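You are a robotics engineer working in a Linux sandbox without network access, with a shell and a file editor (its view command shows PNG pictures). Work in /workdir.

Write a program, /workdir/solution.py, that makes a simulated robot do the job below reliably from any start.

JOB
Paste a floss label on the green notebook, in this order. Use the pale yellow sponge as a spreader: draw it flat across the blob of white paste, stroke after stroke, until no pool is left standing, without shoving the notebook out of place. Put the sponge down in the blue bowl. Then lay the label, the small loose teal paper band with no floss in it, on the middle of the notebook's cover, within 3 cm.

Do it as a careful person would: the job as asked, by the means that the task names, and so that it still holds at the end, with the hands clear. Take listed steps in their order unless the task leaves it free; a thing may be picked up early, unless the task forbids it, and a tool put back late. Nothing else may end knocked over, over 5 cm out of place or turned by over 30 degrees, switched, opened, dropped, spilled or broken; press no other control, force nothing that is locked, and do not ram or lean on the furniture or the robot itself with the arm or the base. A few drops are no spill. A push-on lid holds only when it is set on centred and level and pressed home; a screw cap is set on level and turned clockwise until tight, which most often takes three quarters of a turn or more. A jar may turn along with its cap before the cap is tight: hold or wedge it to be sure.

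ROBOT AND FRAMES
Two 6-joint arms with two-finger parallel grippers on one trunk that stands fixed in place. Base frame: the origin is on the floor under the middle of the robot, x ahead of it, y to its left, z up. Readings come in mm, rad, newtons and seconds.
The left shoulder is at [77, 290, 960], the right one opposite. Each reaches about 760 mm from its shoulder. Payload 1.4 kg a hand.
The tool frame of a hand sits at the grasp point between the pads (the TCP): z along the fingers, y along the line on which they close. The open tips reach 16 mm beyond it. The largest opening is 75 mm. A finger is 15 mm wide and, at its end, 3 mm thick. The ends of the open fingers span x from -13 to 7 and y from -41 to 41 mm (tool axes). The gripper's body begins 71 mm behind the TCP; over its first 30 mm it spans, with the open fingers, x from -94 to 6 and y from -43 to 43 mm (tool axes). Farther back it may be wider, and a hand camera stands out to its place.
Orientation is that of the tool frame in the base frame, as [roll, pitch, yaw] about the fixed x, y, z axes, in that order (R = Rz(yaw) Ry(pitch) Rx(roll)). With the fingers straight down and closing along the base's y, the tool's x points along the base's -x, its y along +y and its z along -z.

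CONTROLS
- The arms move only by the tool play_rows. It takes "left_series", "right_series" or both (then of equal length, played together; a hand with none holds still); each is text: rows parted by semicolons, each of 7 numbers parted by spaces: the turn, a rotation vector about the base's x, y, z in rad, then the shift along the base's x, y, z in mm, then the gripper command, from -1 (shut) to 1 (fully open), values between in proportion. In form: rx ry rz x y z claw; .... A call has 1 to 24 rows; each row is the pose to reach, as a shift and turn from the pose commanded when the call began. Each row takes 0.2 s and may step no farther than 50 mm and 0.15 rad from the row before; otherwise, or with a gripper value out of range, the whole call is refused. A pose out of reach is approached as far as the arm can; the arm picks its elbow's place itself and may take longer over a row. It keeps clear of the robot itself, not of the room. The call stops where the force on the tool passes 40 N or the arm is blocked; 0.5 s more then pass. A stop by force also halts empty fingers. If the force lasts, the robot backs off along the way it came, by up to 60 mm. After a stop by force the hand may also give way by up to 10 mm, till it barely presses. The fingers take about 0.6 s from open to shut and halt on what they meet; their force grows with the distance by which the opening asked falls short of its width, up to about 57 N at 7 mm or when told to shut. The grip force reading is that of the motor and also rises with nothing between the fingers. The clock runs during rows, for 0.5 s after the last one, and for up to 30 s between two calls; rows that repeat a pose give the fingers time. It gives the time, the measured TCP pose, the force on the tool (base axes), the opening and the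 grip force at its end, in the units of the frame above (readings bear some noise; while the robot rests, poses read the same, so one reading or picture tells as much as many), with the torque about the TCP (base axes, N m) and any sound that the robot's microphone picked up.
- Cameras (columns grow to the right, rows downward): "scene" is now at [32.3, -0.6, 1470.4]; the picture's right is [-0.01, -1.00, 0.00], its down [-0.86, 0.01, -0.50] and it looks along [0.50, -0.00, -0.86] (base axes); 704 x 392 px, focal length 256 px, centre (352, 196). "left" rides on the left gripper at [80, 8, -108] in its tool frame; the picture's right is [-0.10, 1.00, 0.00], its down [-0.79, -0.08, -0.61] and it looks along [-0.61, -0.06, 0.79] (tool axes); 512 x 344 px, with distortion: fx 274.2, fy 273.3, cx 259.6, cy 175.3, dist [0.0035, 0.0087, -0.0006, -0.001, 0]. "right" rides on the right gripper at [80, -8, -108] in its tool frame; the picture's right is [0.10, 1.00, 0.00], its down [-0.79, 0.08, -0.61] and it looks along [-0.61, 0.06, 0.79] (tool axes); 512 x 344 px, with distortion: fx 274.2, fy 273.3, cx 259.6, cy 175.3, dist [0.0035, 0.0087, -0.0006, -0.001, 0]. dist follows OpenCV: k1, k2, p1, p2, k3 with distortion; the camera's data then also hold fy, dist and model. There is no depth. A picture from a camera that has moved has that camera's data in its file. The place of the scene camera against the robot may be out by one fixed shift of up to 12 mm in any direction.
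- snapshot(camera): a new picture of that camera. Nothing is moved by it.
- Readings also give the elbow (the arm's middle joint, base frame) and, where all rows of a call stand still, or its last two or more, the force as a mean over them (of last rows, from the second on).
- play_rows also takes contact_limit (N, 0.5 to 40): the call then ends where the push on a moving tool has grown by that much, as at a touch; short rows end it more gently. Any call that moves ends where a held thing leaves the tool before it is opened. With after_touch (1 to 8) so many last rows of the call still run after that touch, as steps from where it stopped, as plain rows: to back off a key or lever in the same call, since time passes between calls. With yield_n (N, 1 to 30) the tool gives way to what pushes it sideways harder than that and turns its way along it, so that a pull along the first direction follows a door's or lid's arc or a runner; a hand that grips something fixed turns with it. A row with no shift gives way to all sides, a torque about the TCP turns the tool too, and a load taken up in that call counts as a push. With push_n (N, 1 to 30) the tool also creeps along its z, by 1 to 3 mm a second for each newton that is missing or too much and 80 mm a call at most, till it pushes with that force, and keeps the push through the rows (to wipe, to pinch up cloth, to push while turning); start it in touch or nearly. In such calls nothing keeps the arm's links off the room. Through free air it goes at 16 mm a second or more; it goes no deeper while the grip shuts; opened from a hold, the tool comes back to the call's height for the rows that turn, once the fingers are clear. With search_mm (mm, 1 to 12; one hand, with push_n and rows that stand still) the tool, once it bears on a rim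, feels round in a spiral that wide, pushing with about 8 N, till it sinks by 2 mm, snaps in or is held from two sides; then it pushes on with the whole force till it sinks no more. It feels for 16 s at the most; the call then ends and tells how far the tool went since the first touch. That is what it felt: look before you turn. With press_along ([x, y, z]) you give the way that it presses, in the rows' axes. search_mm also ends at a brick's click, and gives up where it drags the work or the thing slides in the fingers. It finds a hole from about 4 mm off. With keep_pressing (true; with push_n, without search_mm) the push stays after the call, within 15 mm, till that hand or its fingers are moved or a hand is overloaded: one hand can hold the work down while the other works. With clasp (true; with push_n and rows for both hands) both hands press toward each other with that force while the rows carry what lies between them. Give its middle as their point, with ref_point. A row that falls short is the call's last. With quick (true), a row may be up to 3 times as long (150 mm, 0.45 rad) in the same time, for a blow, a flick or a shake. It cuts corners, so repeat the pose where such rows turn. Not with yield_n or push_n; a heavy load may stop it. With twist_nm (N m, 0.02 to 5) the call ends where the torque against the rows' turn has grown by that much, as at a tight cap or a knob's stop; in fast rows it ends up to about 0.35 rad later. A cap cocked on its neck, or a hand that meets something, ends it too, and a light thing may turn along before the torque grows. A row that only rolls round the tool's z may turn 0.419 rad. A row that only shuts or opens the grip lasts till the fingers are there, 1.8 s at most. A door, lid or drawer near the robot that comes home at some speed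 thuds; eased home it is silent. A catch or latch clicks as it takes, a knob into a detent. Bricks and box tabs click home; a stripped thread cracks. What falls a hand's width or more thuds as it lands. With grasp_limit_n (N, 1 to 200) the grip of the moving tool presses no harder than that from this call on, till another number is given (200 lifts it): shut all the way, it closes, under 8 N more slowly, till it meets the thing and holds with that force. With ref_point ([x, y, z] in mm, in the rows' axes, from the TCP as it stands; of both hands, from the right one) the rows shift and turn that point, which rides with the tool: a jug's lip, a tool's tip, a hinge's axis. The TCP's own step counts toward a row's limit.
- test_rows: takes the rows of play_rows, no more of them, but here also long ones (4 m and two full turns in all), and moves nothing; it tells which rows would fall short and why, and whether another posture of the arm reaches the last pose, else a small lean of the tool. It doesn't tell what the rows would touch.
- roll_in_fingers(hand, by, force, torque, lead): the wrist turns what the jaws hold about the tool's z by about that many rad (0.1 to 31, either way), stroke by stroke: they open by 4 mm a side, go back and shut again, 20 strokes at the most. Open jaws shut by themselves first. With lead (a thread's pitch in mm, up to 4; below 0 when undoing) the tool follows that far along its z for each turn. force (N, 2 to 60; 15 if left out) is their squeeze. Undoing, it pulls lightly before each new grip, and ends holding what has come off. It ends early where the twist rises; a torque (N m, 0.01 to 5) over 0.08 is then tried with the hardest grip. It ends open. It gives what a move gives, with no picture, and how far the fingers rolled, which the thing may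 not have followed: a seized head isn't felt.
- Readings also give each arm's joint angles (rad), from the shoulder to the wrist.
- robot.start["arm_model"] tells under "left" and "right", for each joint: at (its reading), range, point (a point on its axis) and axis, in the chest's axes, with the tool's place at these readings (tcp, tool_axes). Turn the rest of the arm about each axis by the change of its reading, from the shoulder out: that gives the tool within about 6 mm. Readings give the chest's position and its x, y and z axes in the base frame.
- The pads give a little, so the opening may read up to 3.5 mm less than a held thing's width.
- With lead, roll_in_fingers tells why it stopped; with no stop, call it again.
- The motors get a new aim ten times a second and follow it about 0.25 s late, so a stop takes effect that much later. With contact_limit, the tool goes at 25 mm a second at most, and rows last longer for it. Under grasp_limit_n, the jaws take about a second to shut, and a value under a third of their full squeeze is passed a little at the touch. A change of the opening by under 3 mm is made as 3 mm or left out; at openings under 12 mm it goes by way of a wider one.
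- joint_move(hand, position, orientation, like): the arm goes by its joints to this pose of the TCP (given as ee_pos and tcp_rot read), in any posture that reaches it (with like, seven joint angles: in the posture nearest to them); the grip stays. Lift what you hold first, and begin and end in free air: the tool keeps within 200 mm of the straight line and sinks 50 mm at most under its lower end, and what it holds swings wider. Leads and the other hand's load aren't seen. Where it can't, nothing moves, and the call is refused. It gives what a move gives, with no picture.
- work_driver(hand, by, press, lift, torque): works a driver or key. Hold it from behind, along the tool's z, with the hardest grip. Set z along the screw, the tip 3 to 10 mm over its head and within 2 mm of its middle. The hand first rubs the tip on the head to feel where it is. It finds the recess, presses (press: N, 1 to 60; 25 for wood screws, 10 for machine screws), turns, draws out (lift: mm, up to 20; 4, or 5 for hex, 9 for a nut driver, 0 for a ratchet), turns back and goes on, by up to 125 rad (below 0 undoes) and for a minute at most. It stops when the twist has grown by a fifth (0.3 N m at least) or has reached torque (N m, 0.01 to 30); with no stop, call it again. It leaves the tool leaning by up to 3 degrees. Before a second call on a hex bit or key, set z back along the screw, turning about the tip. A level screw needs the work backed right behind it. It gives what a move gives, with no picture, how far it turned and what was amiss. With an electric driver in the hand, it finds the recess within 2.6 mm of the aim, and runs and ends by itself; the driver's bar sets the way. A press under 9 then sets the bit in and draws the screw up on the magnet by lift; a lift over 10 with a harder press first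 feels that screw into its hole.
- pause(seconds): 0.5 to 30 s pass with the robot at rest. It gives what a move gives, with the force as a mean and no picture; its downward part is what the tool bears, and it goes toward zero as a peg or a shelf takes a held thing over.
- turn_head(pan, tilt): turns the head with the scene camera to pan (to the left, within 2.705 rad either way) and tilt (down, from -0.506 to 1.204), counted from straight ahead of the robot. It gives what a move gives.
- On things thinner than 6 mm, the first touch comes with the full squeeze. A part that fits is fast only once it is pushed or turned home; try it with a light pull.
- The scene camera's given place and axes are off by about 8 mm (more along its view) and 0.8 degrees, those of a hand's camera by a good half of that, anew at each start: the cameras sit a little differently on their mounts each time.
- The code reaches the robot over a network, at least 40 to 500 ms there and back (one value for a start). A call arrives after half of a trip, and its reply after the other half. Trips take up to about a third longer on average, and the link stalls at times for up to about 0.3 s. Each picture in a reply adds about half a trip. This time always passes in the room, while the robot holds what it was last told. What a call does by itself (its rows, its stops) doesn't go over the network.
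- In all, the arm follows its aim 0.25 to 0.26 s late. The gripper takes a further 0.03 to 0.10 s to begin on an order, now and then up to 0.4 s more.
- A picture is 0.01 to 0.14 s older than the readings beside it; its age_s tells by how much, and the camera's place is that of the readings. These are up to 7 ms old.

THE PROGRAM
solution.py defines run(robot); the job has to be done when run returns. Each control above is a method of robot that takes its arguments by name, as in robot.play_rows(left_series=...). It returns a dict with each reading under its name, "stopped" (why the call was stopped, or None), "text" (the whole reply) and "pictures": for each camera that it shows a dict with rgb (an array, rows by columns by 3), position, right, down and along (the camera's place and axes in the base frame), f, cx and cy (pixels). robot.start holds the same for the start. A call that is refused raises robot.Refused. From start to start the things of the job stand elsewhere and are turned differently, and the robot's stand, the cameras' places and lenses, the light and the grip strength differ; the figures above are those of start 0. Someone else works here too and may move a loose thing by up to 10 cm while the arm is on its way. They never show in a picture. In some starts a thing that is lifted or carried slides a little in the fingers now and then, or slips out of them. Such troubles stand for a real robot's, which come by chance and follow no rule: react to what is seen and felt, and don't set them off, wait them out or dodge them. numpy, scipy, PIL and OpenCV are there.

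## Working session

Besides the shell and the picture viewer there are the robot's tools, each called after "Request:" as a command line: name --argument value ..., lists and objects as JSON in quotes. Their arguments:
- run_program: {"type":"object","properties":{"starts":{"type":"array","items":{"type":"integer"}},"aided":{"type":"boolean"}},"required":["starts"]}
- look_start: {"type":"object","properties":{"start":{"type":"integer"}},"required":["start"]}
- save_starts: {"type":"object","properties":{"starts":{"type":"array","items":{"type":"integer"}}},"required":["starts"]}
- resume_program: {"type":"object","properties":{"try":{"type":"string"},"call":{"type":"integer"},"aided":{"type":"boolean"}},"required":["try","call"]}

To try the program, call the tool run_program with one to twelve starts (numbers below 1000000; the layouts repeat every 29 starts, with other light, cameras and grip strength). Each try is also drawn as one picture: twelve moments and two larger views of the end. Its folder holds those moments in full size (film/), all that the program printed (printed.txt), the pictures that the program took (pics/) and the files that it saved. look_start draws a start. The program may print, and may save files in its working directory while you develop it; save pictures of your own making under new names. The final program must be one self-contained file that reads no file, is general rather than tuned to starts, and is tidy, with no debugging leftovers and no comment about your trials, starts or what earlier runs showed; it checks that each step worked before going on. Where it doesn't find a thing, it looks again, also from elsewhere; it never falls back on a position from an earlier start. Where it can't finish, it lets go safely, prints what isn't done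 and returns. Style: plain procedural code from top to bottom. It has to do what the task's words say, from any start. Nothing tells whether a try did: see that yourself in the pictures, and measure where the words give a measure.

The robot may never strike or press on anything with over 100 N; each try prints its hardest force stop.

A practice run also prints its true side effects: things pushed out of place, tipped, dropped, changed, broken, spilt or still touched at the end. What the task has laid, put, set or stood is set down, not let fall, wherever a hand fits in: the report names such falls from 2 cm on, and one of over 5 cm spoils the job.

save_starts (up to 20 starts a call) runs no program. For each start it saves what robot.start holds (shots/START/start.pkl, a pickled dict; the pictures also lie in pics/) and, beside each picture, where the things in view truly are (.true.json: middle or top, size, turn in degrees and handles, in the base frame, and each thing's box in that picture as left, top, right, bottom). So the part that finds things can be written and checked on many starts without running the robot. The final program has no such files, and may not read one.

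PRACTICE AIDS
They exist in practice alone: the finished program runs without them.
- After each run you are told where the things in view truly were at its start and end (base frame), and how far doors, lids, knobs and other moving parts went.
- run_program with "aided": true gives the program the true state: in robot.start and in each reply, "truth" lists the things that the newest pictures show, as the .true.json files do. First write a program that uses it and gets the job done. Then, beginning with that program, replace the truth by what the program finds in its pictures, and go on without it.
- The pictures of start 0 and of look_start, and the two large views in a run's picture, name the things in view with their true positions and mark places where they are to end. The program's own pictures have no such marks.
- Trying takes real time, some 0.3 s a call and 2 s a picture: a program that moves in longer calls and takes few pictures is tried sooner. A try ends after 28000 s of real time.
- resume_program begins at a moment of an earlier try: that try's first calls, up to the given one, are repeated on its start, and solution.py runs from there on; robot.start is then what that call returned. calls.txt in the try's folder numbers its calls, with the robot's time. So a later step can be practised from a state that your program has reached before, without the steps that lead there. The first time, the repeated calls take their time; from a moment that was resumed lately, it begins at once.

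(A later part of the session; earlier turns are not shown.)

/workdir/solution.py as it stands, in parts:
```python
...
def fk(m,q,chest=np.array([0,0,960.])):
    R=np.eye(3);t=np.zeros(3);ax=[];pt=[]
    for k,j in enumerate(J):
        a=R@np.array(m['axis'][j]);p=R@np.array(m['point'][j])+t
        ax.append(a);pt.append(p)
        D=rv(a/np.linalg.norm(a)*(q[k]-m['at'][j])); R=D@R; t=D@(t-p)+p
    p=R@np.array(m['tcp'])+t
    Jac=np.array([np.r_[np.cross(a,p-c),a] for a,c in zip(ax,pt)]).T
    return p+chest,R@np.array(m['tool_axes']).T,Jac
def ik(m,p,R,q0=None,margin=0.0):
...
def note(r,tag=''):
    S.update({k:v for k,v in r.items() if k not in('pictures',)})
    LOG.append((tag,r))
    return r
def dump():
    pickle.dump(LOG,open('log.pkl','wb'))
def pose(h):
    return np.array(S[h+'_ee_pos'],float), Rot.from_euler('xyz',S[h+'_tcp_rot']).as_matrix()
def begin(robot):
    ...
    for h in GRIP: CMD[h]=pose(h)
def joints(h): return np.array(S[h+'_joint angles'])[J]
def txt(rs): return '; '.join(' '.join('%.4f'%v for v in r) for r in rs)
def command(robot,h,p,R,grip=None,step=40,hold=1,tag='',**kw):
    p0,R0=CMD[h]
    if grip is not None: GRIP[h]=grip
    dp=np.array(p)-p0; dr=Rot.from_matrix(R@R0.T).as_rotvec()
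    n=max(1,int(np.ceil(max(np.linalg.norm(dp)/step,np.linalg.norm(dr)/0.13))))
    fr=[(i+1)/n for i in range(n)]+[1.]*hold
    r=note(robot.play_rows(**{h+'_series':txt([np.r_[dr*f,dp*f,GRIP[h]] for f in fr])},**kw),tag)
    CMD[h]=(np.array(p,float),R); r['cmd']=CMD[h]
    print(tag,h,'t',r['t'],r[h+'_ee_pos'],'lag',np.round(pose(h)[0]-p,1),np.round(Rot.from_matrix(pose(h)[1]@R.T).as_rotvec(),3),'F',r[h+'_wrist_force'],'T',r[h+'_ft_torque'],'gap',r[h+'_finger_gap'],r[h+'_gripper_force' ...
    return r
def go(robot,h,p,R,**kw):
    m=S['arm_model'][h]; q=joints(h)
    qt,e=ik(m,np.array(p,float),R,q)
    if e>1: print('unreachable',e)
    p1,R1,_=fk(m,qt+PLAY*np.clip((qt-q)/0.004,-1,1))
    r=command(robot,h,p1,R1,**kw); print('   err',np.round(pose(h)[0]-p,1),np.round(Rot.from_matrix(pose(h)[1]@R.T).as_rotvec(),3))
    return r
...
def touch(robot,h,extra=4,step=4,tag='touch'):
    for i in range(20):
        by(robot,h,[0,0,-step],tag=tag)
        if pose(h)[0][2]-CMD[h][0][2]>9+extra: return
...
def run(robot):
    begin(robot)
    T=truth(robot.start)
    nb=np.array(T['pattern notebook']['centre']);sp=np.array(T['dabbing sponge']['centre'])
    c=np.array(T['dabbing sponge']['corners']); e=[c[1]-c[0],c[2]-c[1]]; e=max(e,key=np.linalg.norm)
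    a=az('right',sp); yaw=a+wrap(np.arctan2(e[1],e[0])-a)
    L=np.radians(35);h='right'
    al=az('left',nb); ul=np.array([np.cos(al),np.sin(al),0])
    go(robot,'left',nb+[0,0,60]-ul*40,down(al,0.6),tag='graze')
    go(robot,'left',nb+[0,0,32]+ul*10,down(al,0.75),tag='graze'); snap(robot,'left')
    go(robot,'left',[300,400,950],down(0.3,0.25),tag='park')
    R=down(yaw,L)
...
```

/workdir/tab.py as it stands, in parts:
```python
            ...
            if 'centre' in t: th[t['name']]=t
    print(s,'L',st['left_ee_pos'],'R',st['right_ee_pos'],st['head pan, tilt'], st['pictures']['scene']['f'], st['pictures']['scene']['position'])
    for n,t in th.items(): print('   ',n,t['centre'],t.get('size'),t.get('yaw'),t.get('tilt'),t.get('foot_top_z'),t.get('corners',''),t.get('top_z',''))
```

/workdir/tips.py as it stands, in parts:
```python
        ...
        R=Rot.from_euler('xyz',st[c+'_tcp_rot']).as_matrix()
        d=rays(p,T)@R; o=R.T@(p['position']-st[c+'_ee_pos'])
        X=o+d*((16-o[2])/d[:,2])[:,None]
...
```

```bash
cd /workdir; cat > core.py <<'E'
"""Spread the paste with the sponge, put the sponge in the bowl, lay the label on the notebook.

The right hand works the sponge and the left hand the label. The scene camera tells where things
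roughly are, the hand cameras place them against the fingers, and heights are found by touch.
Lengths are in mm and angles in rad. A place is (x, y, yaw of the long side).
"""
import cv2
import numpy as np
from scipy.optimize import minimize
from scipy.spatial.transform import Rotation

TABLE = 760.0
SIZE = {"notebook": (210, 149, 13), "sponge": (70, 46, 28), "label": (26.5, 11.5, 6),
        "bowl": (154, 154, 56)}
COVER = TABLE + SIZE["notebook"][2]
BOWL_FLOOR = TABLE + 5
HAND = {"sponge": "right", "label": "left"}
OPENING = {"sponge": 72, "label": 30}
SQUEEZE = {"sponge": 6, "label": 4}
HELD_GAP = {"sponge": (18, 52), "label": (3, 20)}
SHOULDER = {"left": np.array([60.0, 300.0]), "right": np.array([60.0, -300.0])}
JOINTS = [0, 1, 3, 4, 5, 6]
JOINT_LAG = np.array([3, 13, 10, 8, 6, 4]) / 1000
UP = np.array([0.0, 0.0, 1.0])
TRIES = 6

now = {}      # the latest readings
arms = {}     # per hand: commanded pose, gripper command, camera and height corrections, load
places = {}   # where each thing was last seen
job = {}      # what is known of the paste and of the scene camera's offset


# ---------------------------------------------------------------- geometry

def turn(vector):
    return Rotation.from_rotvec(vector).as_matrix()


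def towards(angle):
    return np.array([np.cos(angle), np.sin(angle), 0.0])


def wrap(angle, period=np.pi):
    return (angle + period / 2) % period - period / 2


def point(place, z):
    return np.array([place[0], place[1], z])


def apart(a, b):
    return float(np.hypot(a[0] - b[0], a[1] - b[1]))


def bearing(hand, place):
    return float(np.arctan2(place[1] - SHOULDER[hand][1], place[0] - SHOULDER[hand][0]))


def attitude(heading, lean):
    """Fingers down and leaning towards the heading; they close on a level line."""
    return turn([0, 0, heading]) @ turn([0, -lean, 0]) @ np.diag([-1.0, 1.0, -1.0])


def tip_drop(lean):
    """How far the fingertips lie below the TCP."""
    return 16 * np.cos(lean) + 7 * np.sin(lean)


def notebook_distance(place):
    """Distance from the notebook's outline, negative inside it."""
    book = places["notebook"]
    local = turn([0, 0, -book[2]]) @ (point(place, 0) - point(book, 0))
    return float(np.max(np.abs(local[:2]) - np.array(SIZE["notebook"][:2]) / 2))


def surface(place):
    """Height of what a thing at this place rests on."""
    if "notebook" in places and notebook_distance(place) < 0:
        return COVER
    if "bowl" in places and apart(place, places["bowl"]) < 65:
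        return BOWL_FLOOR
    return TABLE


# ---------------------------------------------------------------- kinematics

def forward(hand, q):
    """TCP position, orientation and Jacobian at the joint angles q."""
    model = arms[hand]["model"]
    rot, shift, axes, pivots = np.eye(3), np.zeros(3), [], []
    for angle, j in zip(q, JOINTS):
        axes.append(rot @ model["axis"][j])
        pivots.append(rot @ model["point"][j] + shift)
        step = turn(axes[-1] * (angle - model["at"][j]))
        rot, shift = step @ rot, step @ (shift - pivots[-1]) + pivots[-1]
    tcp = rot @ model["tcp"] + shift
    jacobian = np.vstack([np.cross(axes, tcp - np.array(pivots)).T, np.transpose(axes)])
    return tcp + now["chest position"], rot @ np.transpose(model["tool_axes"]), jacobian


def inverse(hand, position, rot):
    """Joint angles for a pose, clear of the joints' ends and of a stretched elbow, or None."""
    model = arms[hand]["model"]
    low, high = (np.array(model["range"])[JOINTS] + [0.05, -0.05]).T
    low[2] = 0.45
    q = np.array(model["at"])[JOINTS]
    weight = np.array([1, 1, 1, 200, 200, 200])
    for _ in range(60):
        at, axes, jacobian = forward(hand, q)
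        error = weight * np.r_[position - at, Rotation.from_matrix(rot @ axes.T).as_rotvec()]
        if np.linalg.norm(error) < 0.3:
            return q
        a = jacobian * weight[:, None]
        step = np.linalg.solve(a.T @ a + 100 * np.eye(6), a.T @ error)
        q = np.clip(q + step * min(1, 0.4 / np.abs(step).max()), low, high)
    return None


def reachable(hand, place, heading, lean, heights):
    return all(inverse(hand, point(place, z), attitude(heading, lean)) is not None for z in heights)


# ---------------------------------------------------------------- motion

def measured(hand):
    return (np.array(now[hand + "_ee_pos"]),
            Rotation.from_euler("xyz", now[hand + "_tcp_rot"]).as_matrix())


def play(robot, hand, position, rot, step=35, **options):
    """Run the command straight to a pose. False if it was cut short or the load is gone."""
    arm = arms[hand]
    shift = position - arm["aim"][0]
    spin = Rotation.from_matrix(rot @ arm["aim"][1].T).as_rotvec()
    count = int(np.clip(np.ceil(max(np.linalg.norm(shift) / step, np.linalg.norm(spin) / 0.14)), 1, 23))
    rows = [np.r_[spin * part, shift * part, arm["claw"]]
            for part in np.r_[np.arange(1, count + 1) / count, 1]]
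    series = "; ".join(" ".join("%.4f" % value for value in row) for row in rows)
    reply = robot.play_rows(**{hand + "_series": series}, **options)
    now.update(reply)
    whole = not reply["stopped"] and "out of reach" not in reply["text"]
    arm["aim"] = (position, rot) if whole else measured(hand)
    if arm["load"]:
        narrow, wide = HELD_GAP[arm["load"]]
        if not narrow < now[hand + "_finger_gap"] < wide:
            arm["load"] = None
            return False
    return whole


def nudge(robot, hand, shift, **options):
    position, rot = arms[hand]["aim"]
    return play(robot, hand, position + shift, rot, **options)


def move(robot, hand, position, rot, **options):
    """Go to a pose, leading each joint by what its friction will hold it back."""
    q = inverse(hand, position, rot)
    if q is None:
        return False
    way = np.clip((q - np.array(now[hand + "_joint angles"])[JOINTS]) / 0.004, -1, 1)
    return play(robot, hand, *forward(hand, q + JOINT_LAG * way)[:2], **options)


def swing(robot, hand, position, rot):
    """Move the empty hand by its joints through free air."""
    q = inverse(hand, position, rot)
    if q is None:
        return False
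    try:
        reply = robot.joint_move(hand=hand, position=position.tolist(),
                                 orientation=Rotation.from_matrix(rot).as_euler("xyz").tolist(),
                                 like=np.insert(q, 2, 0).tolist())
    except robot.Refused:
        return move(robot, hand, position, rot)
    now.update(reply)
    arms[hand]["aim"] = measured(hand) if reply["stopped"] else (position, rot)
    return not reply["stopped"]


def rise(robot, hand, z):
    """Go straight up to about this height, or as near to it as the arm reaches."""
    position, rot = measured(hand)
    for height in np.arange(z, position[2] + 5, -15):
        if inverse(hand, point(position, height), rot) is not None:
            return move(robot, hand, point(position, height), rot)
    return True


def open_to(robot, hand, gap):
    arms[hand].update(claw=gap / 37.5 - 1, load=None)
    return nudge(robot, hand, np.zeros(3))


def touch_down(robot, hand):
    """Lower the command in small steps until the tool no longer follows it."""
    heights = [measured(hand)[0][2]]
    for _ in range(22):
        if not nudge(robot, hand, -3 * UP):
            return False
        heights.append(measured(hand)[0][2])
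        if len(heights) > 3 and heights[-4] - heights[-1] < 3.5:
            return True
    return False


def ease(robot, hand):
    """Take the push off: command the pose at which the tool rests."""
    return play(robot, hand, *measured(hand))


def park(robot, hand):
    """Bring the hand up and out to its own side, clear of the table's view."""
    side = 1.3 if hand == "left" else -1.3
    home = point(SHOULDER[hand], 960) + 270 * towards(side)
    if apart(measured(hand)[0], home) > 30:
        rise(robot, hand, TABLE + 140)
        swing(robot, hand, home, attitude(side, 0.15))


# ---------------------------------------------------------------- seeing

def project(view, points):
    local = (np.asarray(points, float).reshape(-1, 3) - view["at"]) @ view["axes"].T
    local[:, 2] = np.maximum(local[:, 2], 10)
    return local[:, :2] / local[:, 2:] * view["focal"] + view["centre"]


def rays(view, pixels):
    flat = (np.asarray(pixels, float).reshape(-1, 2) - view["centre"]) / view["focal"]
    return np.c_[flat, np.ones(len(flat))] @ view["axes"]


def at_height(view, pixels, z):
    ray = rays(view, pixels)
    return view["at"] + ray * ((z - view["at"][2]) / np.minimum(ray[:, 2:], -1e-3))


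def colours(view, rgb):
    """Masks of the things' colours, judged against the table top in the same picture."""
    logs = np.log(cv2.GaussianBlur(rgb.astype(np.float32), (0, 0), 0.8) + 8)
    tint = np.dstack([logs[..., 0] - logs[..., 1], logs[..., 2] - logs[..., 1], logs[..., 1]])
    rows, columns = np.mgrid[0:rgb.shape[0]:4, 0:rgb.shape[1]:4].reshape(2, -1)
    x, y, _ = at_height(view, np.c_[columns, rows], TABLE).T
    sample = tint[rows, columns]
    sample = sample[(x > 250) & (x < 950) & (y > -500) & (y < 650) & (np.abs(sample[:, 0]) < 0.17)]
    if len(sample) > 50:
        tint -= np.median(sample[sample[:, 2] > np.percentile(sample[:, 2], 85) - 0.3], axis=0)
    red, blue, light = np.moveaxis(tint, 2, 0)
    cool = blue - 0.74 * red
    dark = (light < -0.85) & (red > -0.2)
    return {"dark": dark,
            "sponge": (blue < -0.075) & (red > 0.4 * blue) & (red < -0.6 * blue) & ~dark,
            "notebook": (red < -0.17) & (cool < 0.2) & (blue < -0.02),
            "label": (red < -0.17) & (cool > 0.2) & (blue < -0.45 * red),
            "bowl": (red < -0.08) & (blue > 0.06) & (blue > -0.45 * red) & (light > -0.7),
            "white": (np.abs(red) < 0.09) & (np.abs(blue) < 0.075) & ~dark}


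def align_with_fingers(view, hand):
    """Learn from the two fingertips in the picture how the camera sits on its mount."""
    position, rot = measured(hand)
    dark = cv2.morphologyEx(view["masks"]["dark"].astype(np.uint8), cv2.MORPH_OPEN, np.ones((3, 3)))
    parts = cv2.connectedComponents(dark)[1]
    half = now[hand + "_finger_gap"] / 2 + 1.8
    rows, targets = [], []
    for side in (-1, 1):
        tip = position + rot @ [5.5, side * half, 16]
        u, v = np.round(project(view, tip)[0]).astype(int)
        window = parts[v - 40:v + 60, u - 26:u + 27]
        ys, xs = np.nonzero(np.isin(window, window[-1][window[-1] > 0]))
        if len(ys) == 0 or ys.min() == 0:
            return
        ray = rays(view, [xs[ys <= ys.min() + 2].mean() + u - 26, ys.min() + v - 40])[0]
        across = np.eye(3) - np.outer(ray, ray) / (ray @ ray)
        rows.append(across)
        targets.append(across @ (tip - view["at"]))
    shift, misfit = np.linalg.lstsq(np.vstack(rows), np.concatenate(targets), rcond=None)[:2]
    if misfit.sum() < 2 and np.linalg.norm(shift) < 22:
        arms[hand]["mounts"].append(rot.T @ shift)


def look(robot, camera):
    """Take a picture and return its corrected camera with the colour masks."""
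    picture = robot.snapshot(camera=camera)["pictures"][camera]
    view = {"at": np.array(picture["position"], float),
            "axes": np.array([picture["right"], picture["down"], picture["along"]]),
            "focal": np.array([picture["f"], picture.get("fy", picture["f"])]),
            "centre": np.array([picture["cx"], picture["cy"]])}
    rgb = np.ascontiguousarray(picture["rgb"], np.uint8)
    if "dist" in picture:
        matrix = np.vstack([np.c_[np.diag(view["focal"]), view["centre"]], UP])
        rgb = cv2.undistort(rgb, matrix, np.array(picture["dist"], float))
    view["masks"] = colours(view, rgb)
    if camera == "scene":
        view["at"][:2] += job["offset"]
        return view
    arm = arms[camera]
    if now[camera + "_finger_gap"] > 65:
        align_with_fingers(view, camera)
    if arm["mounts"]:
        view["at"] += measured(camera)[1] @ np.median(arm["mounts"], axis=0)
    view["at"][2] -= arm["lift"]
    return view


def body(name, place, base):
    """Points whose hull is the thing's visible shape."""
    length, width, height = SIZE[name]
    if name == "bowl":
        local = [r * towards(a) + z * UP for a in np.arange(0, 6.28, 0.262)
                 for r, z in ((length / 2, height), (0.4 * length, 0.45 * height))]
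    else:
        local = [(i * length / 2, j * width / 2, z) for i in (-1, 1) for j in (-1, 1)
                 for z in ((height,) if name == "notebook" else (0, height))]
    return np.array(local) @ turn([0, 0, place[2]]).T + point(place, base)


def silhouette(view, name, place, base):
    hull = cv2.convexHull(np.int32(np.round(project(view, body(name, place, base)) * 16)))
    canvas = np.zeros(view["masks"]["dark"].shape, np.uint8)
    return cv2.fillConvexPoly(canvas, hull, 255, cv2.LINE_AA, 4)


def find(view, name, near=None, within=np.inf):
    """Fit the thing's shape to the patches of its colour; its place, or None."""
    mask = view["masks"][name]
    hidden = view["masks"]["dark"] | (view["masks"]["sponge"] if name == "bowl" else False)
    weight = np.where(mask, 1, np.where(hidden, 0, -1)).astype(np.float32) / 255
    count, parts, stats, middles = cv2.connectedComponentsWithStats(mask.astype(np.uint8))
    best, best_quality = None, 0.5
    for index in np.flatnonzero(stats[1:, cv2.CC_STAT_AREA] >= 8) + 1:
        guess = at_height(view, middles[index], TABLE + SIZE[name][2] / 2)[0]
        if not (200 < guess[0] < 740 and abs(guess[1]) < 650) or (near is not None and apart(guess, near) > within):
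            continue
        base = surface(guess) if name in HAND else TABLE
        area = silhouette(view, name, [*guess[:2], 0], base).sum() / 255
        if not 0.15 * area < stats[index, cv2.CC_STAT_AREA] < 2.5 * area:
            continue

        def misfit(place):
            return -float(np.vdot(silhouette(view, name, place, base), weight))

        starts = sorted(([*guess[:2], yaw] for yaw in np.arange(12) * np.pi / 12), key=misfit)
        steps = np.vstack([np.zeros(3), np.diag([SIZE[name][1] / 4, SIZE[name][1] / 4, 0.25])])
        place = min((minimize(misfit, start, method="Nelder-Mead",
                              options={"initial_simplex": start + steps, "maxfev": 120})
                     for start in np.array(starts[:3])), key=lambda result: result.fun).x
        inside = silhouette(view, name, place, base) > 127
        quality = (inside & mask).sum() / max(1, ((inside & ~hidden) | (parts == index)).sum())
        quality *= min(1, 3 * (inside & mask).sum() / max(1, inside.sum()))
        if quality > best_quality:
            best, best_quality = place, quality
    return best


def top_view(view, name, middle, z, half, cell):
    """A mask seen from above: a square of the plane z round the middle, and each cell's x and y."""
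    grid = np.moveaxis(np.mgrid[-half:half + cell:cell, -half:half + cell:cell], 0, 2) + middle[:2]
    pixels = project(view, np.dstack([grid, np.full(grid.shape[:2], z)])).astype(np.float32)
    pixels = pixels.reshape(grid.shape)
    return cv2.remap(view["masks"][name].astype(np.float32), pixels, None, cv2.INTER_LINEAR) > 0.5, grid


def survey(robot, *needed):
    """Park both hands and find the things with the scene camera, looking about if need be."""
    for hand in arms:
        park(robot, hand)
    places.clear()
    for pan, tilt in ((0, 1.0), (0.45, 1.1), (-0.45, 1.1), (0, 0.75)):
        if np.abs(np.subtract(now["head pan, tilt"], (pan, tilt))).max() > 0.02:
            now.update(robot.turn_head(pan=pan, tilt=tilt))
        view = look(robot, "scene")
        if pan == 0 and tilt == 1.0:
            job["overview"] = view
        for name in ("notebook", "bowl", "sponge", "label"):
            if name not in places and (place := find(view, name)) is not None:
                places[name] = place
        if all(name in places for name in needed):
            break
    job["surveyed"] = dict(places)
    return all(name in places for name in needed)


def adopt(name, place):
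    """Take over a hand's measurement; a small difference is the scene camera's own offset."""
    if name in job["surveyed"] and apart(place, job["surveyed"][name]) < 45:
        error = np.r_[place[:2] - job["surveyed"][name][:2], 0]
        job["offset"] = job["offset"] + error[:2]
        for other in places:
            places[other] = places[other] + error
    job["surveyed"] = {}
    places[name] = place


# ---------------------------------------------------------------- picking and placing

def working_lean(hand, least):
    """The lean, from the given one up, with which the hand reaches the notebook's middle."""
    heading = bearing(hand, places["notebook"])
    beyond = point(places["notebook"], 0) + 15 * towards(heading)
    for lean in np.radians(np.arange(least, 50, 5)):
        if reachable(hand, beyond, heading, lean, (COVER + 20, COVER + 75)):
            return lean
    return np.radians(50)


def choose_grasp(hand, place, leans):
    """Heading and lean for taking a thing across its width, as squarely as the arm can."""
    radial = bearing(hand, place)
    skew = wrap(place[2] - radial)
    for give in np.radians([0, 10, 20, 35, 60]):
        heading = radial + np.sign(skew) * max(0, abs(skew) - give)
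        for lean in leans:
            if reachable(hand, place, heading, lean, (TABLE + 5, TABLE + 85)):
                return heading, lean
    return None


def spot_from_above(robot, name):
    """Swing the open hand over a thing and find it again, in case it has been moved."""
    hand, place = HAND[name], places[name]
    heading = bearing(hand, place)
    for lean in np.radians([15, 25, 35]):
        back = (125 + 108 * np.cos(lean) - 80 * np.sin(lean)) * np.tan(lean + 0.38) \
            - 108 * np.sin(lean) - 80 * np.cos(lean)
        if swing(robot, hand, point(place, TABLE + 130) - back * towards(heading), attitude(heading, lean)):
            open_to(robot, hand, 75)
            seen = find(look(robot, hand), name, place, 170)
            if seen is not None:
                places[name] = seen
            return seen is not None
    return False


def take(robot, name, leans):
    """Close in on a thing by sight, feel the surface beside it, grip it and lift it."""
    hand, arm = HAND[name], arms[HAND[name]]
    for _ in range(4):
        place = places[name]
        grasp = choose_grasp(hand, place, leans)
        if grasp is None:
            return False
        heading, lean = grasp
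        rot, base = attitude(heading, lean), surface(place)
        ahead = (2 if name == "sponge" else 16 * np.sin(lean)) * towards(heading)
        floor = base + tip_drop(lean) + arm["lift"]
        if not move(robot, hand, point(place, floor + SIZE[name][2] + 22) - ahead, rot):
            return False
        seen = find(look(robot, hand), name, place, 130)
        if seen is None:
            return False
        places[name] = seen
        if apart(seen, place) < 8 and abs(wrap(seen[2] - place[2])) < 0.15:
            break
    arm["claw"] = OPENING[name] / 37.5 - 1
    if not (move(robot, hand, point(seen, floor + SIZE[name][2] + 12) - ahead, rot)
            and move(robot, hand, point(seen, floor + 7) - ahead, rot, step=15) and touch_down(robot, hand)):
        return False
    touched = measured(hand)[0]
    raised = touched[2] - base - tip_drop(lean)
    if raised < 9:
        arm["lift"] = raised
    elif name == "label" or raised > 20:
        return False
    seen = find(look(robot, hand), name, seen, 50)
    if seen is None:
        return False
    adopt(name, seen)
    if name == "sponge":
        move(robot, hand, point(seen, touched[2] + (8 if raised < 9 else 3)) - ahead, rot)
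    else:
        ease(robot, hand)
    arm.update(claw=-1, load=name, lean=lean, firm=raised < 9)
    if not nudge(robot, hand, np.zeros(3), grasp_limit_n=SQUEEZE[name]):
        return False
    arm.update(hang=measured(hand)[0][2] - base, ahead=np.linalg.norm(ahead))
    return rise(robot, hand, COVER + arm["hang"] + 22)


def carry(robot, hand, place, z, heading, **options):
    """Bring the underside of the held thing, level, to this place and height."""
    arm = arms[hand]
    return move(robot, hand, point(place, z + arm["hang"]) - arm["ahead"] * towards(heading),
                attitude(heading, arm["lean"]), **options)


def release(robot, hand):
    """Let go of the thing where it rests and draw the fingers up out of the way."""
    ease(robot, hand)
    open_to(robot, hand, 62 if hand == HAND["sponge"] else 26)
    position, rot = measured(hand)
    move(robot, hand, position + 35 * UP, rot, step=12)


def set_down(robot, hand, place, z, heading):
    """Lower the held thing onto the surface at height z and let go once it rests."""
    if not (carry(robot, hand, place, z + 7, heading, step=15) and touch_down(robot, hand)):
        return False
    release(robot, hand)
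    return True


def let_go(robot, hand):
    """Put down whatever the hand still holds, right below it, and open the hand."""
    if arms[hand]["load"] and (touch_down(robot, hand) or touch_down(robot, hand)):
        release(robot, hand)
    elif not arms[hand]["load"]:
        open_to(robot, hand, max(now[hand + "_finger_gap"], OPENING["label"]))


# ---------------------------------------------------------------- the sponge

def camera_clears_bowl(place, heading):
    return apart(point(place, 0) - 125 * towards(heading), places["bowl"]) > SIZE["bowl"][0] / 2 + 45


def free_spot(near, lean):
    """The nearest bare part of the table where the sponge can be taken with the working lean."""
    bare, grid = top_view(job["overview"], "white", near, TABLE, 300, 5)
    bare |= top_view(job["overview"], "sponge", near, TABLE, 300, 5)[0]
    bare = cv2.medianBlur(bare.astype(np.uint8), 5)
    spots = grid[cv2.distanceTransform(bare, cv2.DIST_L2, 5) * 5 > 55]
    for spot in sorted(spots, key=lambda s: apart(s, near)):
        heading = bearing("right", spot)
        if (notebook_distance(spot) > 65 and apart(spot, places["bowl"]) > 150
                and camera_clears_bowl(spot, heading)
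                and reachable("right", spot, heading, lean, (TABLE + 5, TABLE + 85))):
            return spot
    return near[:2]


def fetch_sponge(robot):
    """End up holding the sponge flat, its length pointing away from the shoulder.

    The notebook is only reached with the fingers leaning outwards. A sponge that lies askew for
    that grip is first taken from above, turned and put down again.
    """
    if arms["right"]["load"]:
        return True
    if not (survey(robot, "notebook", "bowl", "sponge") and spot_from_above(robot, "sponge")):
        return False
    lean = working_lean("right", 35)
    for _ in range(3):
        place = places["sponge"]
        skew = wrap(place[2] - bearing("right", place))
        handy = abs(skew) < 0.6 and (surface(place) == BOWL_FLOOR
                                     or camera_clears_bowl(place, bearing("right", place) + skew))
        if not take(robot, "sponge", [lean] if handy else np.radians([12, 22, 32, 42])):
            return False
        if handy and arms["right"]["firm"]:
            return True
        spot = free_spot(places["sponge"], lean)
        heading = bearing("right", spot)
        if not (carry(robot, "right", spot, COVER + 18, heading) and set_down(robot, "right", spot, TABLE, heading)):
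            return False
        places["sponge"] = np.r_[spot, heading]
    return False


def find_pools(view, middle):
    """Middle and area of the white paste standing on the cover, or None if it can't be seen."""
    white, grid = top_view(view, "white", middle, COVER + 1, 130, 1)
    green = top_view(view, "notebook", middle, COVER + 1, 130, 1)[0]
    disc = np.linalg.norm(grid - middle[:2], axis=2) < job.get("blob_radius", 0)
    if disc.any() and (white | green)[disc].mean() < 0.5:
        return None
    # The opening drops the cover's lettering; within the blob's own outline every speck counts.
    thick = cv2.morphologyEx(white.astype(np.uint8), cv2.MORPH_OPEN, np.ones((7, 7))) > 0
    count, parts = cv2.connectedComponents((thick | (white & disc)).astype(np.uint8))
    pools = np.zeros_like(white)
    for index in range(1, count):
        part = parts == index
        rim = (cv2.dilate(part.astype(np.uint8), np.ones((15, 15))) > 0) & ~part
        if 5 < part.sum() < 3000 and (green[rim].mean() > 0.55 or disc[part].mean() > 0.5):
            pools |= part
    return (grid[pools].mean(axis=0) if pools.any() else middle[:2]), int(pools.sum())


def stroke(robot, target, side):
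    """Draw the sponge, lightly pressed, sideways across the target."""
    heading = bearing("right", target)
    across = side * towards(heading + np.pi / 2)
    start = point(target, 0) - 48 * across
    return (carry(robot, "right", start, COVER + 25, heading)
            and carry(robot, "right", start, COVER + 6, heading, step=15)
            and touch_down(robot, "right")
            and nudge(robot, "right", 104 * across, step=7)
            and rise(robot, "right", COVER + arms["right"]["hang"] + 25))


def spread_paste(robot):
    if not fetch_sponge(robot):
        return False
    blob = places["notebook"][:2] + job["blob_offset"]
    for _ in range(10):
        heading = bearing("right", blob)
        if not carry(robot, "right", point(blob, 0) - 12 * towards(heading), COVER + 45, heading):
            return False
        seen = find_pools(look(robot, "right"), blob)
        if seen is None:
            return False
        target, area = seen
        if "blob_radius" not in job:
            if area < 200:
                return False
            job["blob_offset"] = target - places["notebook"][:2]
            moved, blob = apart(target, blob), target
            if moved > 15:
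                continue
            job["blob_radius"] = np.sqrt(area / np.pi) + 2
        elif area == 0 and job["strokes"] >= 2:
            return True
        if not stroke(robot, target, (-1) ** job["strokes"]):
            return False
        job["strokes"] += 1
    return False


def stow_sponge(robot):
    if not fetch_sponge(robot):
        return False
    over_rim = TABLE + SIZE["bowl"][2] + 20
    if not rise(robot, "right", over_rim + arms["right"]["hang"]):
        return False
    for back in (110, 40):
        bowl = places["bowl"]
        heading = bearing("right", bowl)
        if not carry(robot, "right", point(bowl, 0) - back * towards(heading), over_rim, heading):
            return False
        seen = find(look(robot, "right"), "bowl", bowl, 170)
        if seen is None:
            return False
        places["bowl"] = seen
    heading = bearing("right", seen)
    if not (carry(robot, "right", seen, over_rim - 12, heading)
            and set_down(robot, "right", seen, BOWL_FLOOR + 3, heading)):
        return False
    return survey(robot, "bowl", "sponge") and apart(places["sponge"], places["bowl"]) < 45


# ---------------------------------------------------------------- the label

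def lay_label(robot):
    if not (survey(robot, "notebook", "label") and spot_from_above(robot, "label")):
        return False
    if not take(robot, "label", working_lean("left", 25) + np.radians([0, 8, 16])):
        return False
    middle = places["notebook"]
    heading = bearing("left", middle)
    if not (carry(robot, "left", middle, COVER + 22, heading) and set_down(robot, "left", middle, COVER, heading)):
        return False
    return survey(robot, "notebook", "label") and apart(places["label"], places["notebook"]) < 20


# ---------------------------------------------------------------- the job

def run(robot):
    now.update(robot.start)
    for hand in ("left", "right"):
        arms[hand] = {"model": robot.start["arm_model"][hand], "aim": measured(hand), "claw": 1,
                      "load": None, "mounts": [], "lift": 0.0}
    job.update(offset=np.zeros(2), blob_offset=np.zeros(2), strokes=0)
    steps = [(spread_paste, "right", "spreading the paste"),
             (stow_sponge, "right", "putting the sponge in the bowl"),
             (lay_label, "left", "laying the label on the notebook")]
    for number, (step, hand, _) in enumerate(steps):
        for _ in range(TRIES):
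            if step(robot):
                break
            let_go(robot, hand)
        else:
            park(robot, hand)
            print("Not done: " + "; ".join(text for _, _, text in steps[number:]) + ".")
            return
    print("Done: the paste is spread, the sponge is in the bowl and the label is on the notebook.")
E
cat > dev.py <<'E'


# ======== development wrapper
import pickle as _pk, time as _tm, traceback as _tb
_LOG=[]; _TRUTH={}
_NAMES={'dabbing sponge':'sponge','empty skein band':'label','pattern notebook':'notebook','water bowl':'bowl'}
def _f(v):
    if isinstance(v,dict): return '<>'
    if isinstance(v,np.ndarray): return '[R]' if v.ndim>1 else '['+' '.join('%.2f'%x if abs(x)<7 else '%.0f'%x for x in v)+']'
    if isinstance(v,(tuple,list)): return '('+', '.join(_f(x) for x in v)+')'
    if isinstance(v,(float,np.floating)): return '%.2f'%v
    return str(v)
_N=[0]
class _Proxy:
    def __init__(s,r): s.r=r; s.start=r.start; s.Refused=r.Refused
    def __getattr__(s,n):
        def call(**kw):
            try: r=getattr(s.r,n)(**kw)
            except s.r.Refused as e:
                print('   REFUSED',n,e); raise
            _N[0]+=1
            if n=='snapshot':
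                _TRUTH.clear()
                for t in r.get('truth',[]):
                    if t['name'] in _NAMES and 'centre' in t: _TRUTH[_NAMES[t['name']]]=t
                _LOG.append((_N[0],kw['camera'],r['pictures'][kw['camera']],{k:v for k,v in now.items() if k not in('pictures','truth','arm_model')},dict(_TRUTH),{h:{k:(list(v) if k=='mounts' else v) for k,v in a.items() if k!='model'} for h,a in arms.items()},dict(places),{k:v for k,v in job.items() if k!='overview'}))
                print('  #%d snap%d %s'%(_N[0],len(_LOG)-1,kw['camera']))
            elif n in('play_rows','joint_move'):
                h=kw.get('hand') or ('left' if 'left_series' in kw else 'right')
                x=[k+':'+str(v) for k,v in r.items() if 'reach' in k or 'sound' in k or 'hear' in k]
                print('    #%d %s t%.0f %s F%s gap %.1f/%.1f %s %s'%(_N[0],n[:4],r['t'],r[h+'_ee_pos'],r[h+'_wrist_force'],r[h+'_finger_gap'],r[h+'_gripper_force'],('STOPPED '+r['stopped']) if r['stopped'] else '',x or ''))
            return r
        return call
def _trace(n):
    f=globals()[n]
    def g(*a,**k):
        r=f(*a,**k); s=''
        if n=='find' and a[1] in _TRUTH and r is not None:
            t=_TRUTH[a[1]]; s=' err '+_f(r[:2]-t['centre'][:2])+' z%d'%t['centre'][2]
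        if n=='move': s=' err '+_f(np.round(measured(a[1])[0]-a[2],1))
        if n=='take': s=' lift %.1f mounts %s offset %s'%(arms[HAND[a[1]]]['lift'],_f(arms[HAND[a[1]]]['mounts']),_f(job['offset']))
        print(('      ' if n=='move' else '')+n,*[_f(x) for x in a if not isinstance(x,(_Proxy,dict))],'->',_f(r),s)
        return r
    globals()[n]=g
for _n in 'find move touch_down take choose_grasp set_down let_go free_spot fetch_sponge find_pools stroke spread_paste stow_sponge lay_label survey spot_from_above'.split(): _trace(_n)
_run=run
def run(robot):
    try: _run(_Proxy(robot))
    finally: _pk.dump(_LOG,open('log.pkl','wb'))
E
cat core.py dev.py > solution.py; python3 -c "import solution"
```

```text
(no output)
```

Request:
run_program --starts '[0]' --aided true

```text
start 0: the program ran to its end; ended at 251 s after 176 calls; force stops 0; side effects: dabbing sponge was let fall 4 cm into its place; picture: runs/009_start0/film.png
truly, at the start (base frame, mm): dabbing sponge middle [485.0, -141.0, 774.0]; water bowl top [563.0, -369.0, 765.0], turned 86.0 degrees; pattern notebook middle [540.0, 50.0, 766.0], turned 0.0 degrees; water bowl middle [563.0, -369.0, 788.0], turned 86.0 degrees
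truly, at the end (base frame, mm): dabbing sponge middle [528.0, 45.0, 787.0]; water bowl top [563.0, -369.0, 765.0], turned 86.0 degrees; empty skein band middle [451.0, 246.0, 763.0], turned 25.0 degrees; pattern notebook middle [539.0, 49.0, 766.0], turned 0.0 degrees
truly, parts that move: winder chuck turns from 0 (shut) to 360 (open) degrees: 0 at the start, 0 to 0 on the way, 0 at the end; winder crank turns from 0 (shut) to 360 (open) degrees: 0 at the start, 0 to 0 on the way, 0 at the end
34 47 833] [R] -> True  err [-1.10 -1.50 0.00]
    #156 play t222 [532.6, 45.8, 799.1] F[2.8, 1.3, 1.4] gap 70.8/0.1  
      move right [534 47 800] [R] -> True  err [-0.90 -1.10 -1.20]
    #157 play t223 [532.6, 45.4, 796.0] F[-1.1, -0.6, 1.6] gap 70.8/0.2  
    #158 play t225 [533.2, 46.1, 793.6] F[-0.4, 0.3, 2.1] gap 70.8/0.0  
    #159 play t226 [533.9, 46.7, 793.4] F[0.3, -0.1, 2.4] gap 70.8/0.1  
    #160 play t227 [534.7, 47.3, 793.3] F[-1.6, -1.4, 2.2] gap 70.8/0.1  
touch_down right -> True 
  #161 snap28 right
find sponge [535 48 0.67] 50 -> [531 50 0.68]  err [-3.09 3.44] z787
    #162 play t229 [529.0, 46.9, 794.7] F[4.1, 2.8, -1.8] gap 70.8/0.1  
      move right [529 49 801] [R] -> True  err [-0.30 -2.30 -6.60]
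    #163 play t233 [525.4, 46.5, 798.6] F[2.4, 1.6, 0.6] gap 38.9/3.8  
    #164 play t234 [524.8, 45.2, 817.5] F[1.4, 1.6, -2.1] gap 38.9/3.2  
      move right [525 46 821] [R] -> True  err [-0.60 -1.30 -3.10]
take sponge (0.61) -> True  lift 3.2 mounts ([4.40 5.44 6.96], [4.60 5.53 7], [4.62 5.69 7], [4.52 5.87 7], [4.80 5.71 7], [4.44 5.81 7], [3.40 3.02 16], [4.76 5.61 6.73], [4.60 5.66 7], [3.40 2.87 17], [4.61 5.61 7], [4.29 5.84 7], [3.43 3.04 16], [4.67 5.61 7], [4.79 5.56 6.82]) offset [-10 -13]
fetch_sponge -> True 
    #165 play t235 [523.6, 43.9, 842.1] F[5.0, 2.4, 0.0] gap 38.9/3.3  
      move right [524 45 844] [R] -> True  err [-0.70 -1.20 -1.50]
  #166 snap29 right
find_pools [536 53] -> ([536 53], 0) 
spread_paste -> False 
    #167 play t237 [522.3, 44.2, 840.8] F[5.1, 2.5, -0.2] gap 38.9/3.9  
    #168 play t238 [521.2, 43.4, 838.2] F[0.0, -0.8, 0.0] gap 38.9/3.6  
    #169 play t240 [521.1, 44.0, 837.1] F[4.2, 0.9, 1.0] gap 38.9/3.9  
    #170 play t241 [520.8, 44.0, 835.5] F[-2.7, -3.0, 0.1] gap 38.9/3.8  
    #171 play t242 [521.4, 44.3, 834.8] F[2.6, 1.2, 1.0] gap 38.9/3.8  
touch_down right -> True 
    #172 play t244 [521.5, 44.3, 835.0] F[1.6, 0.4, -0.3] gap 38.9/4.0  
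    #173 play t245 [521.5, 44.3, 835.0] F[0.4, 0.0, -0.4] gap 61.9/0.0  
    #174 play t247 [521.0, 43.3, 869.0] F[-1.9, -2.6, -2.3] gap 61.9/0.0  
      move right [522 44 870] [R] -> True  err [-0.50 -1.00 -1.00]
let_go right -> None 
    #175 play t248 [520.9, 42.7, 898.3] F[3.1, 1.4, -1.2] gap 61.9/0.1  
      move right [521 43 900] [R] -> True  err [-0.10 -0.60 -1.70]
    #176 join t251 [132.8, -563.4, 959.2] F[0.8, -2.7, 0.1] gap 61.9/0.0  
Not done: spreading the paste; putting the sponge in the bowl; laying the label on the notebook.
```

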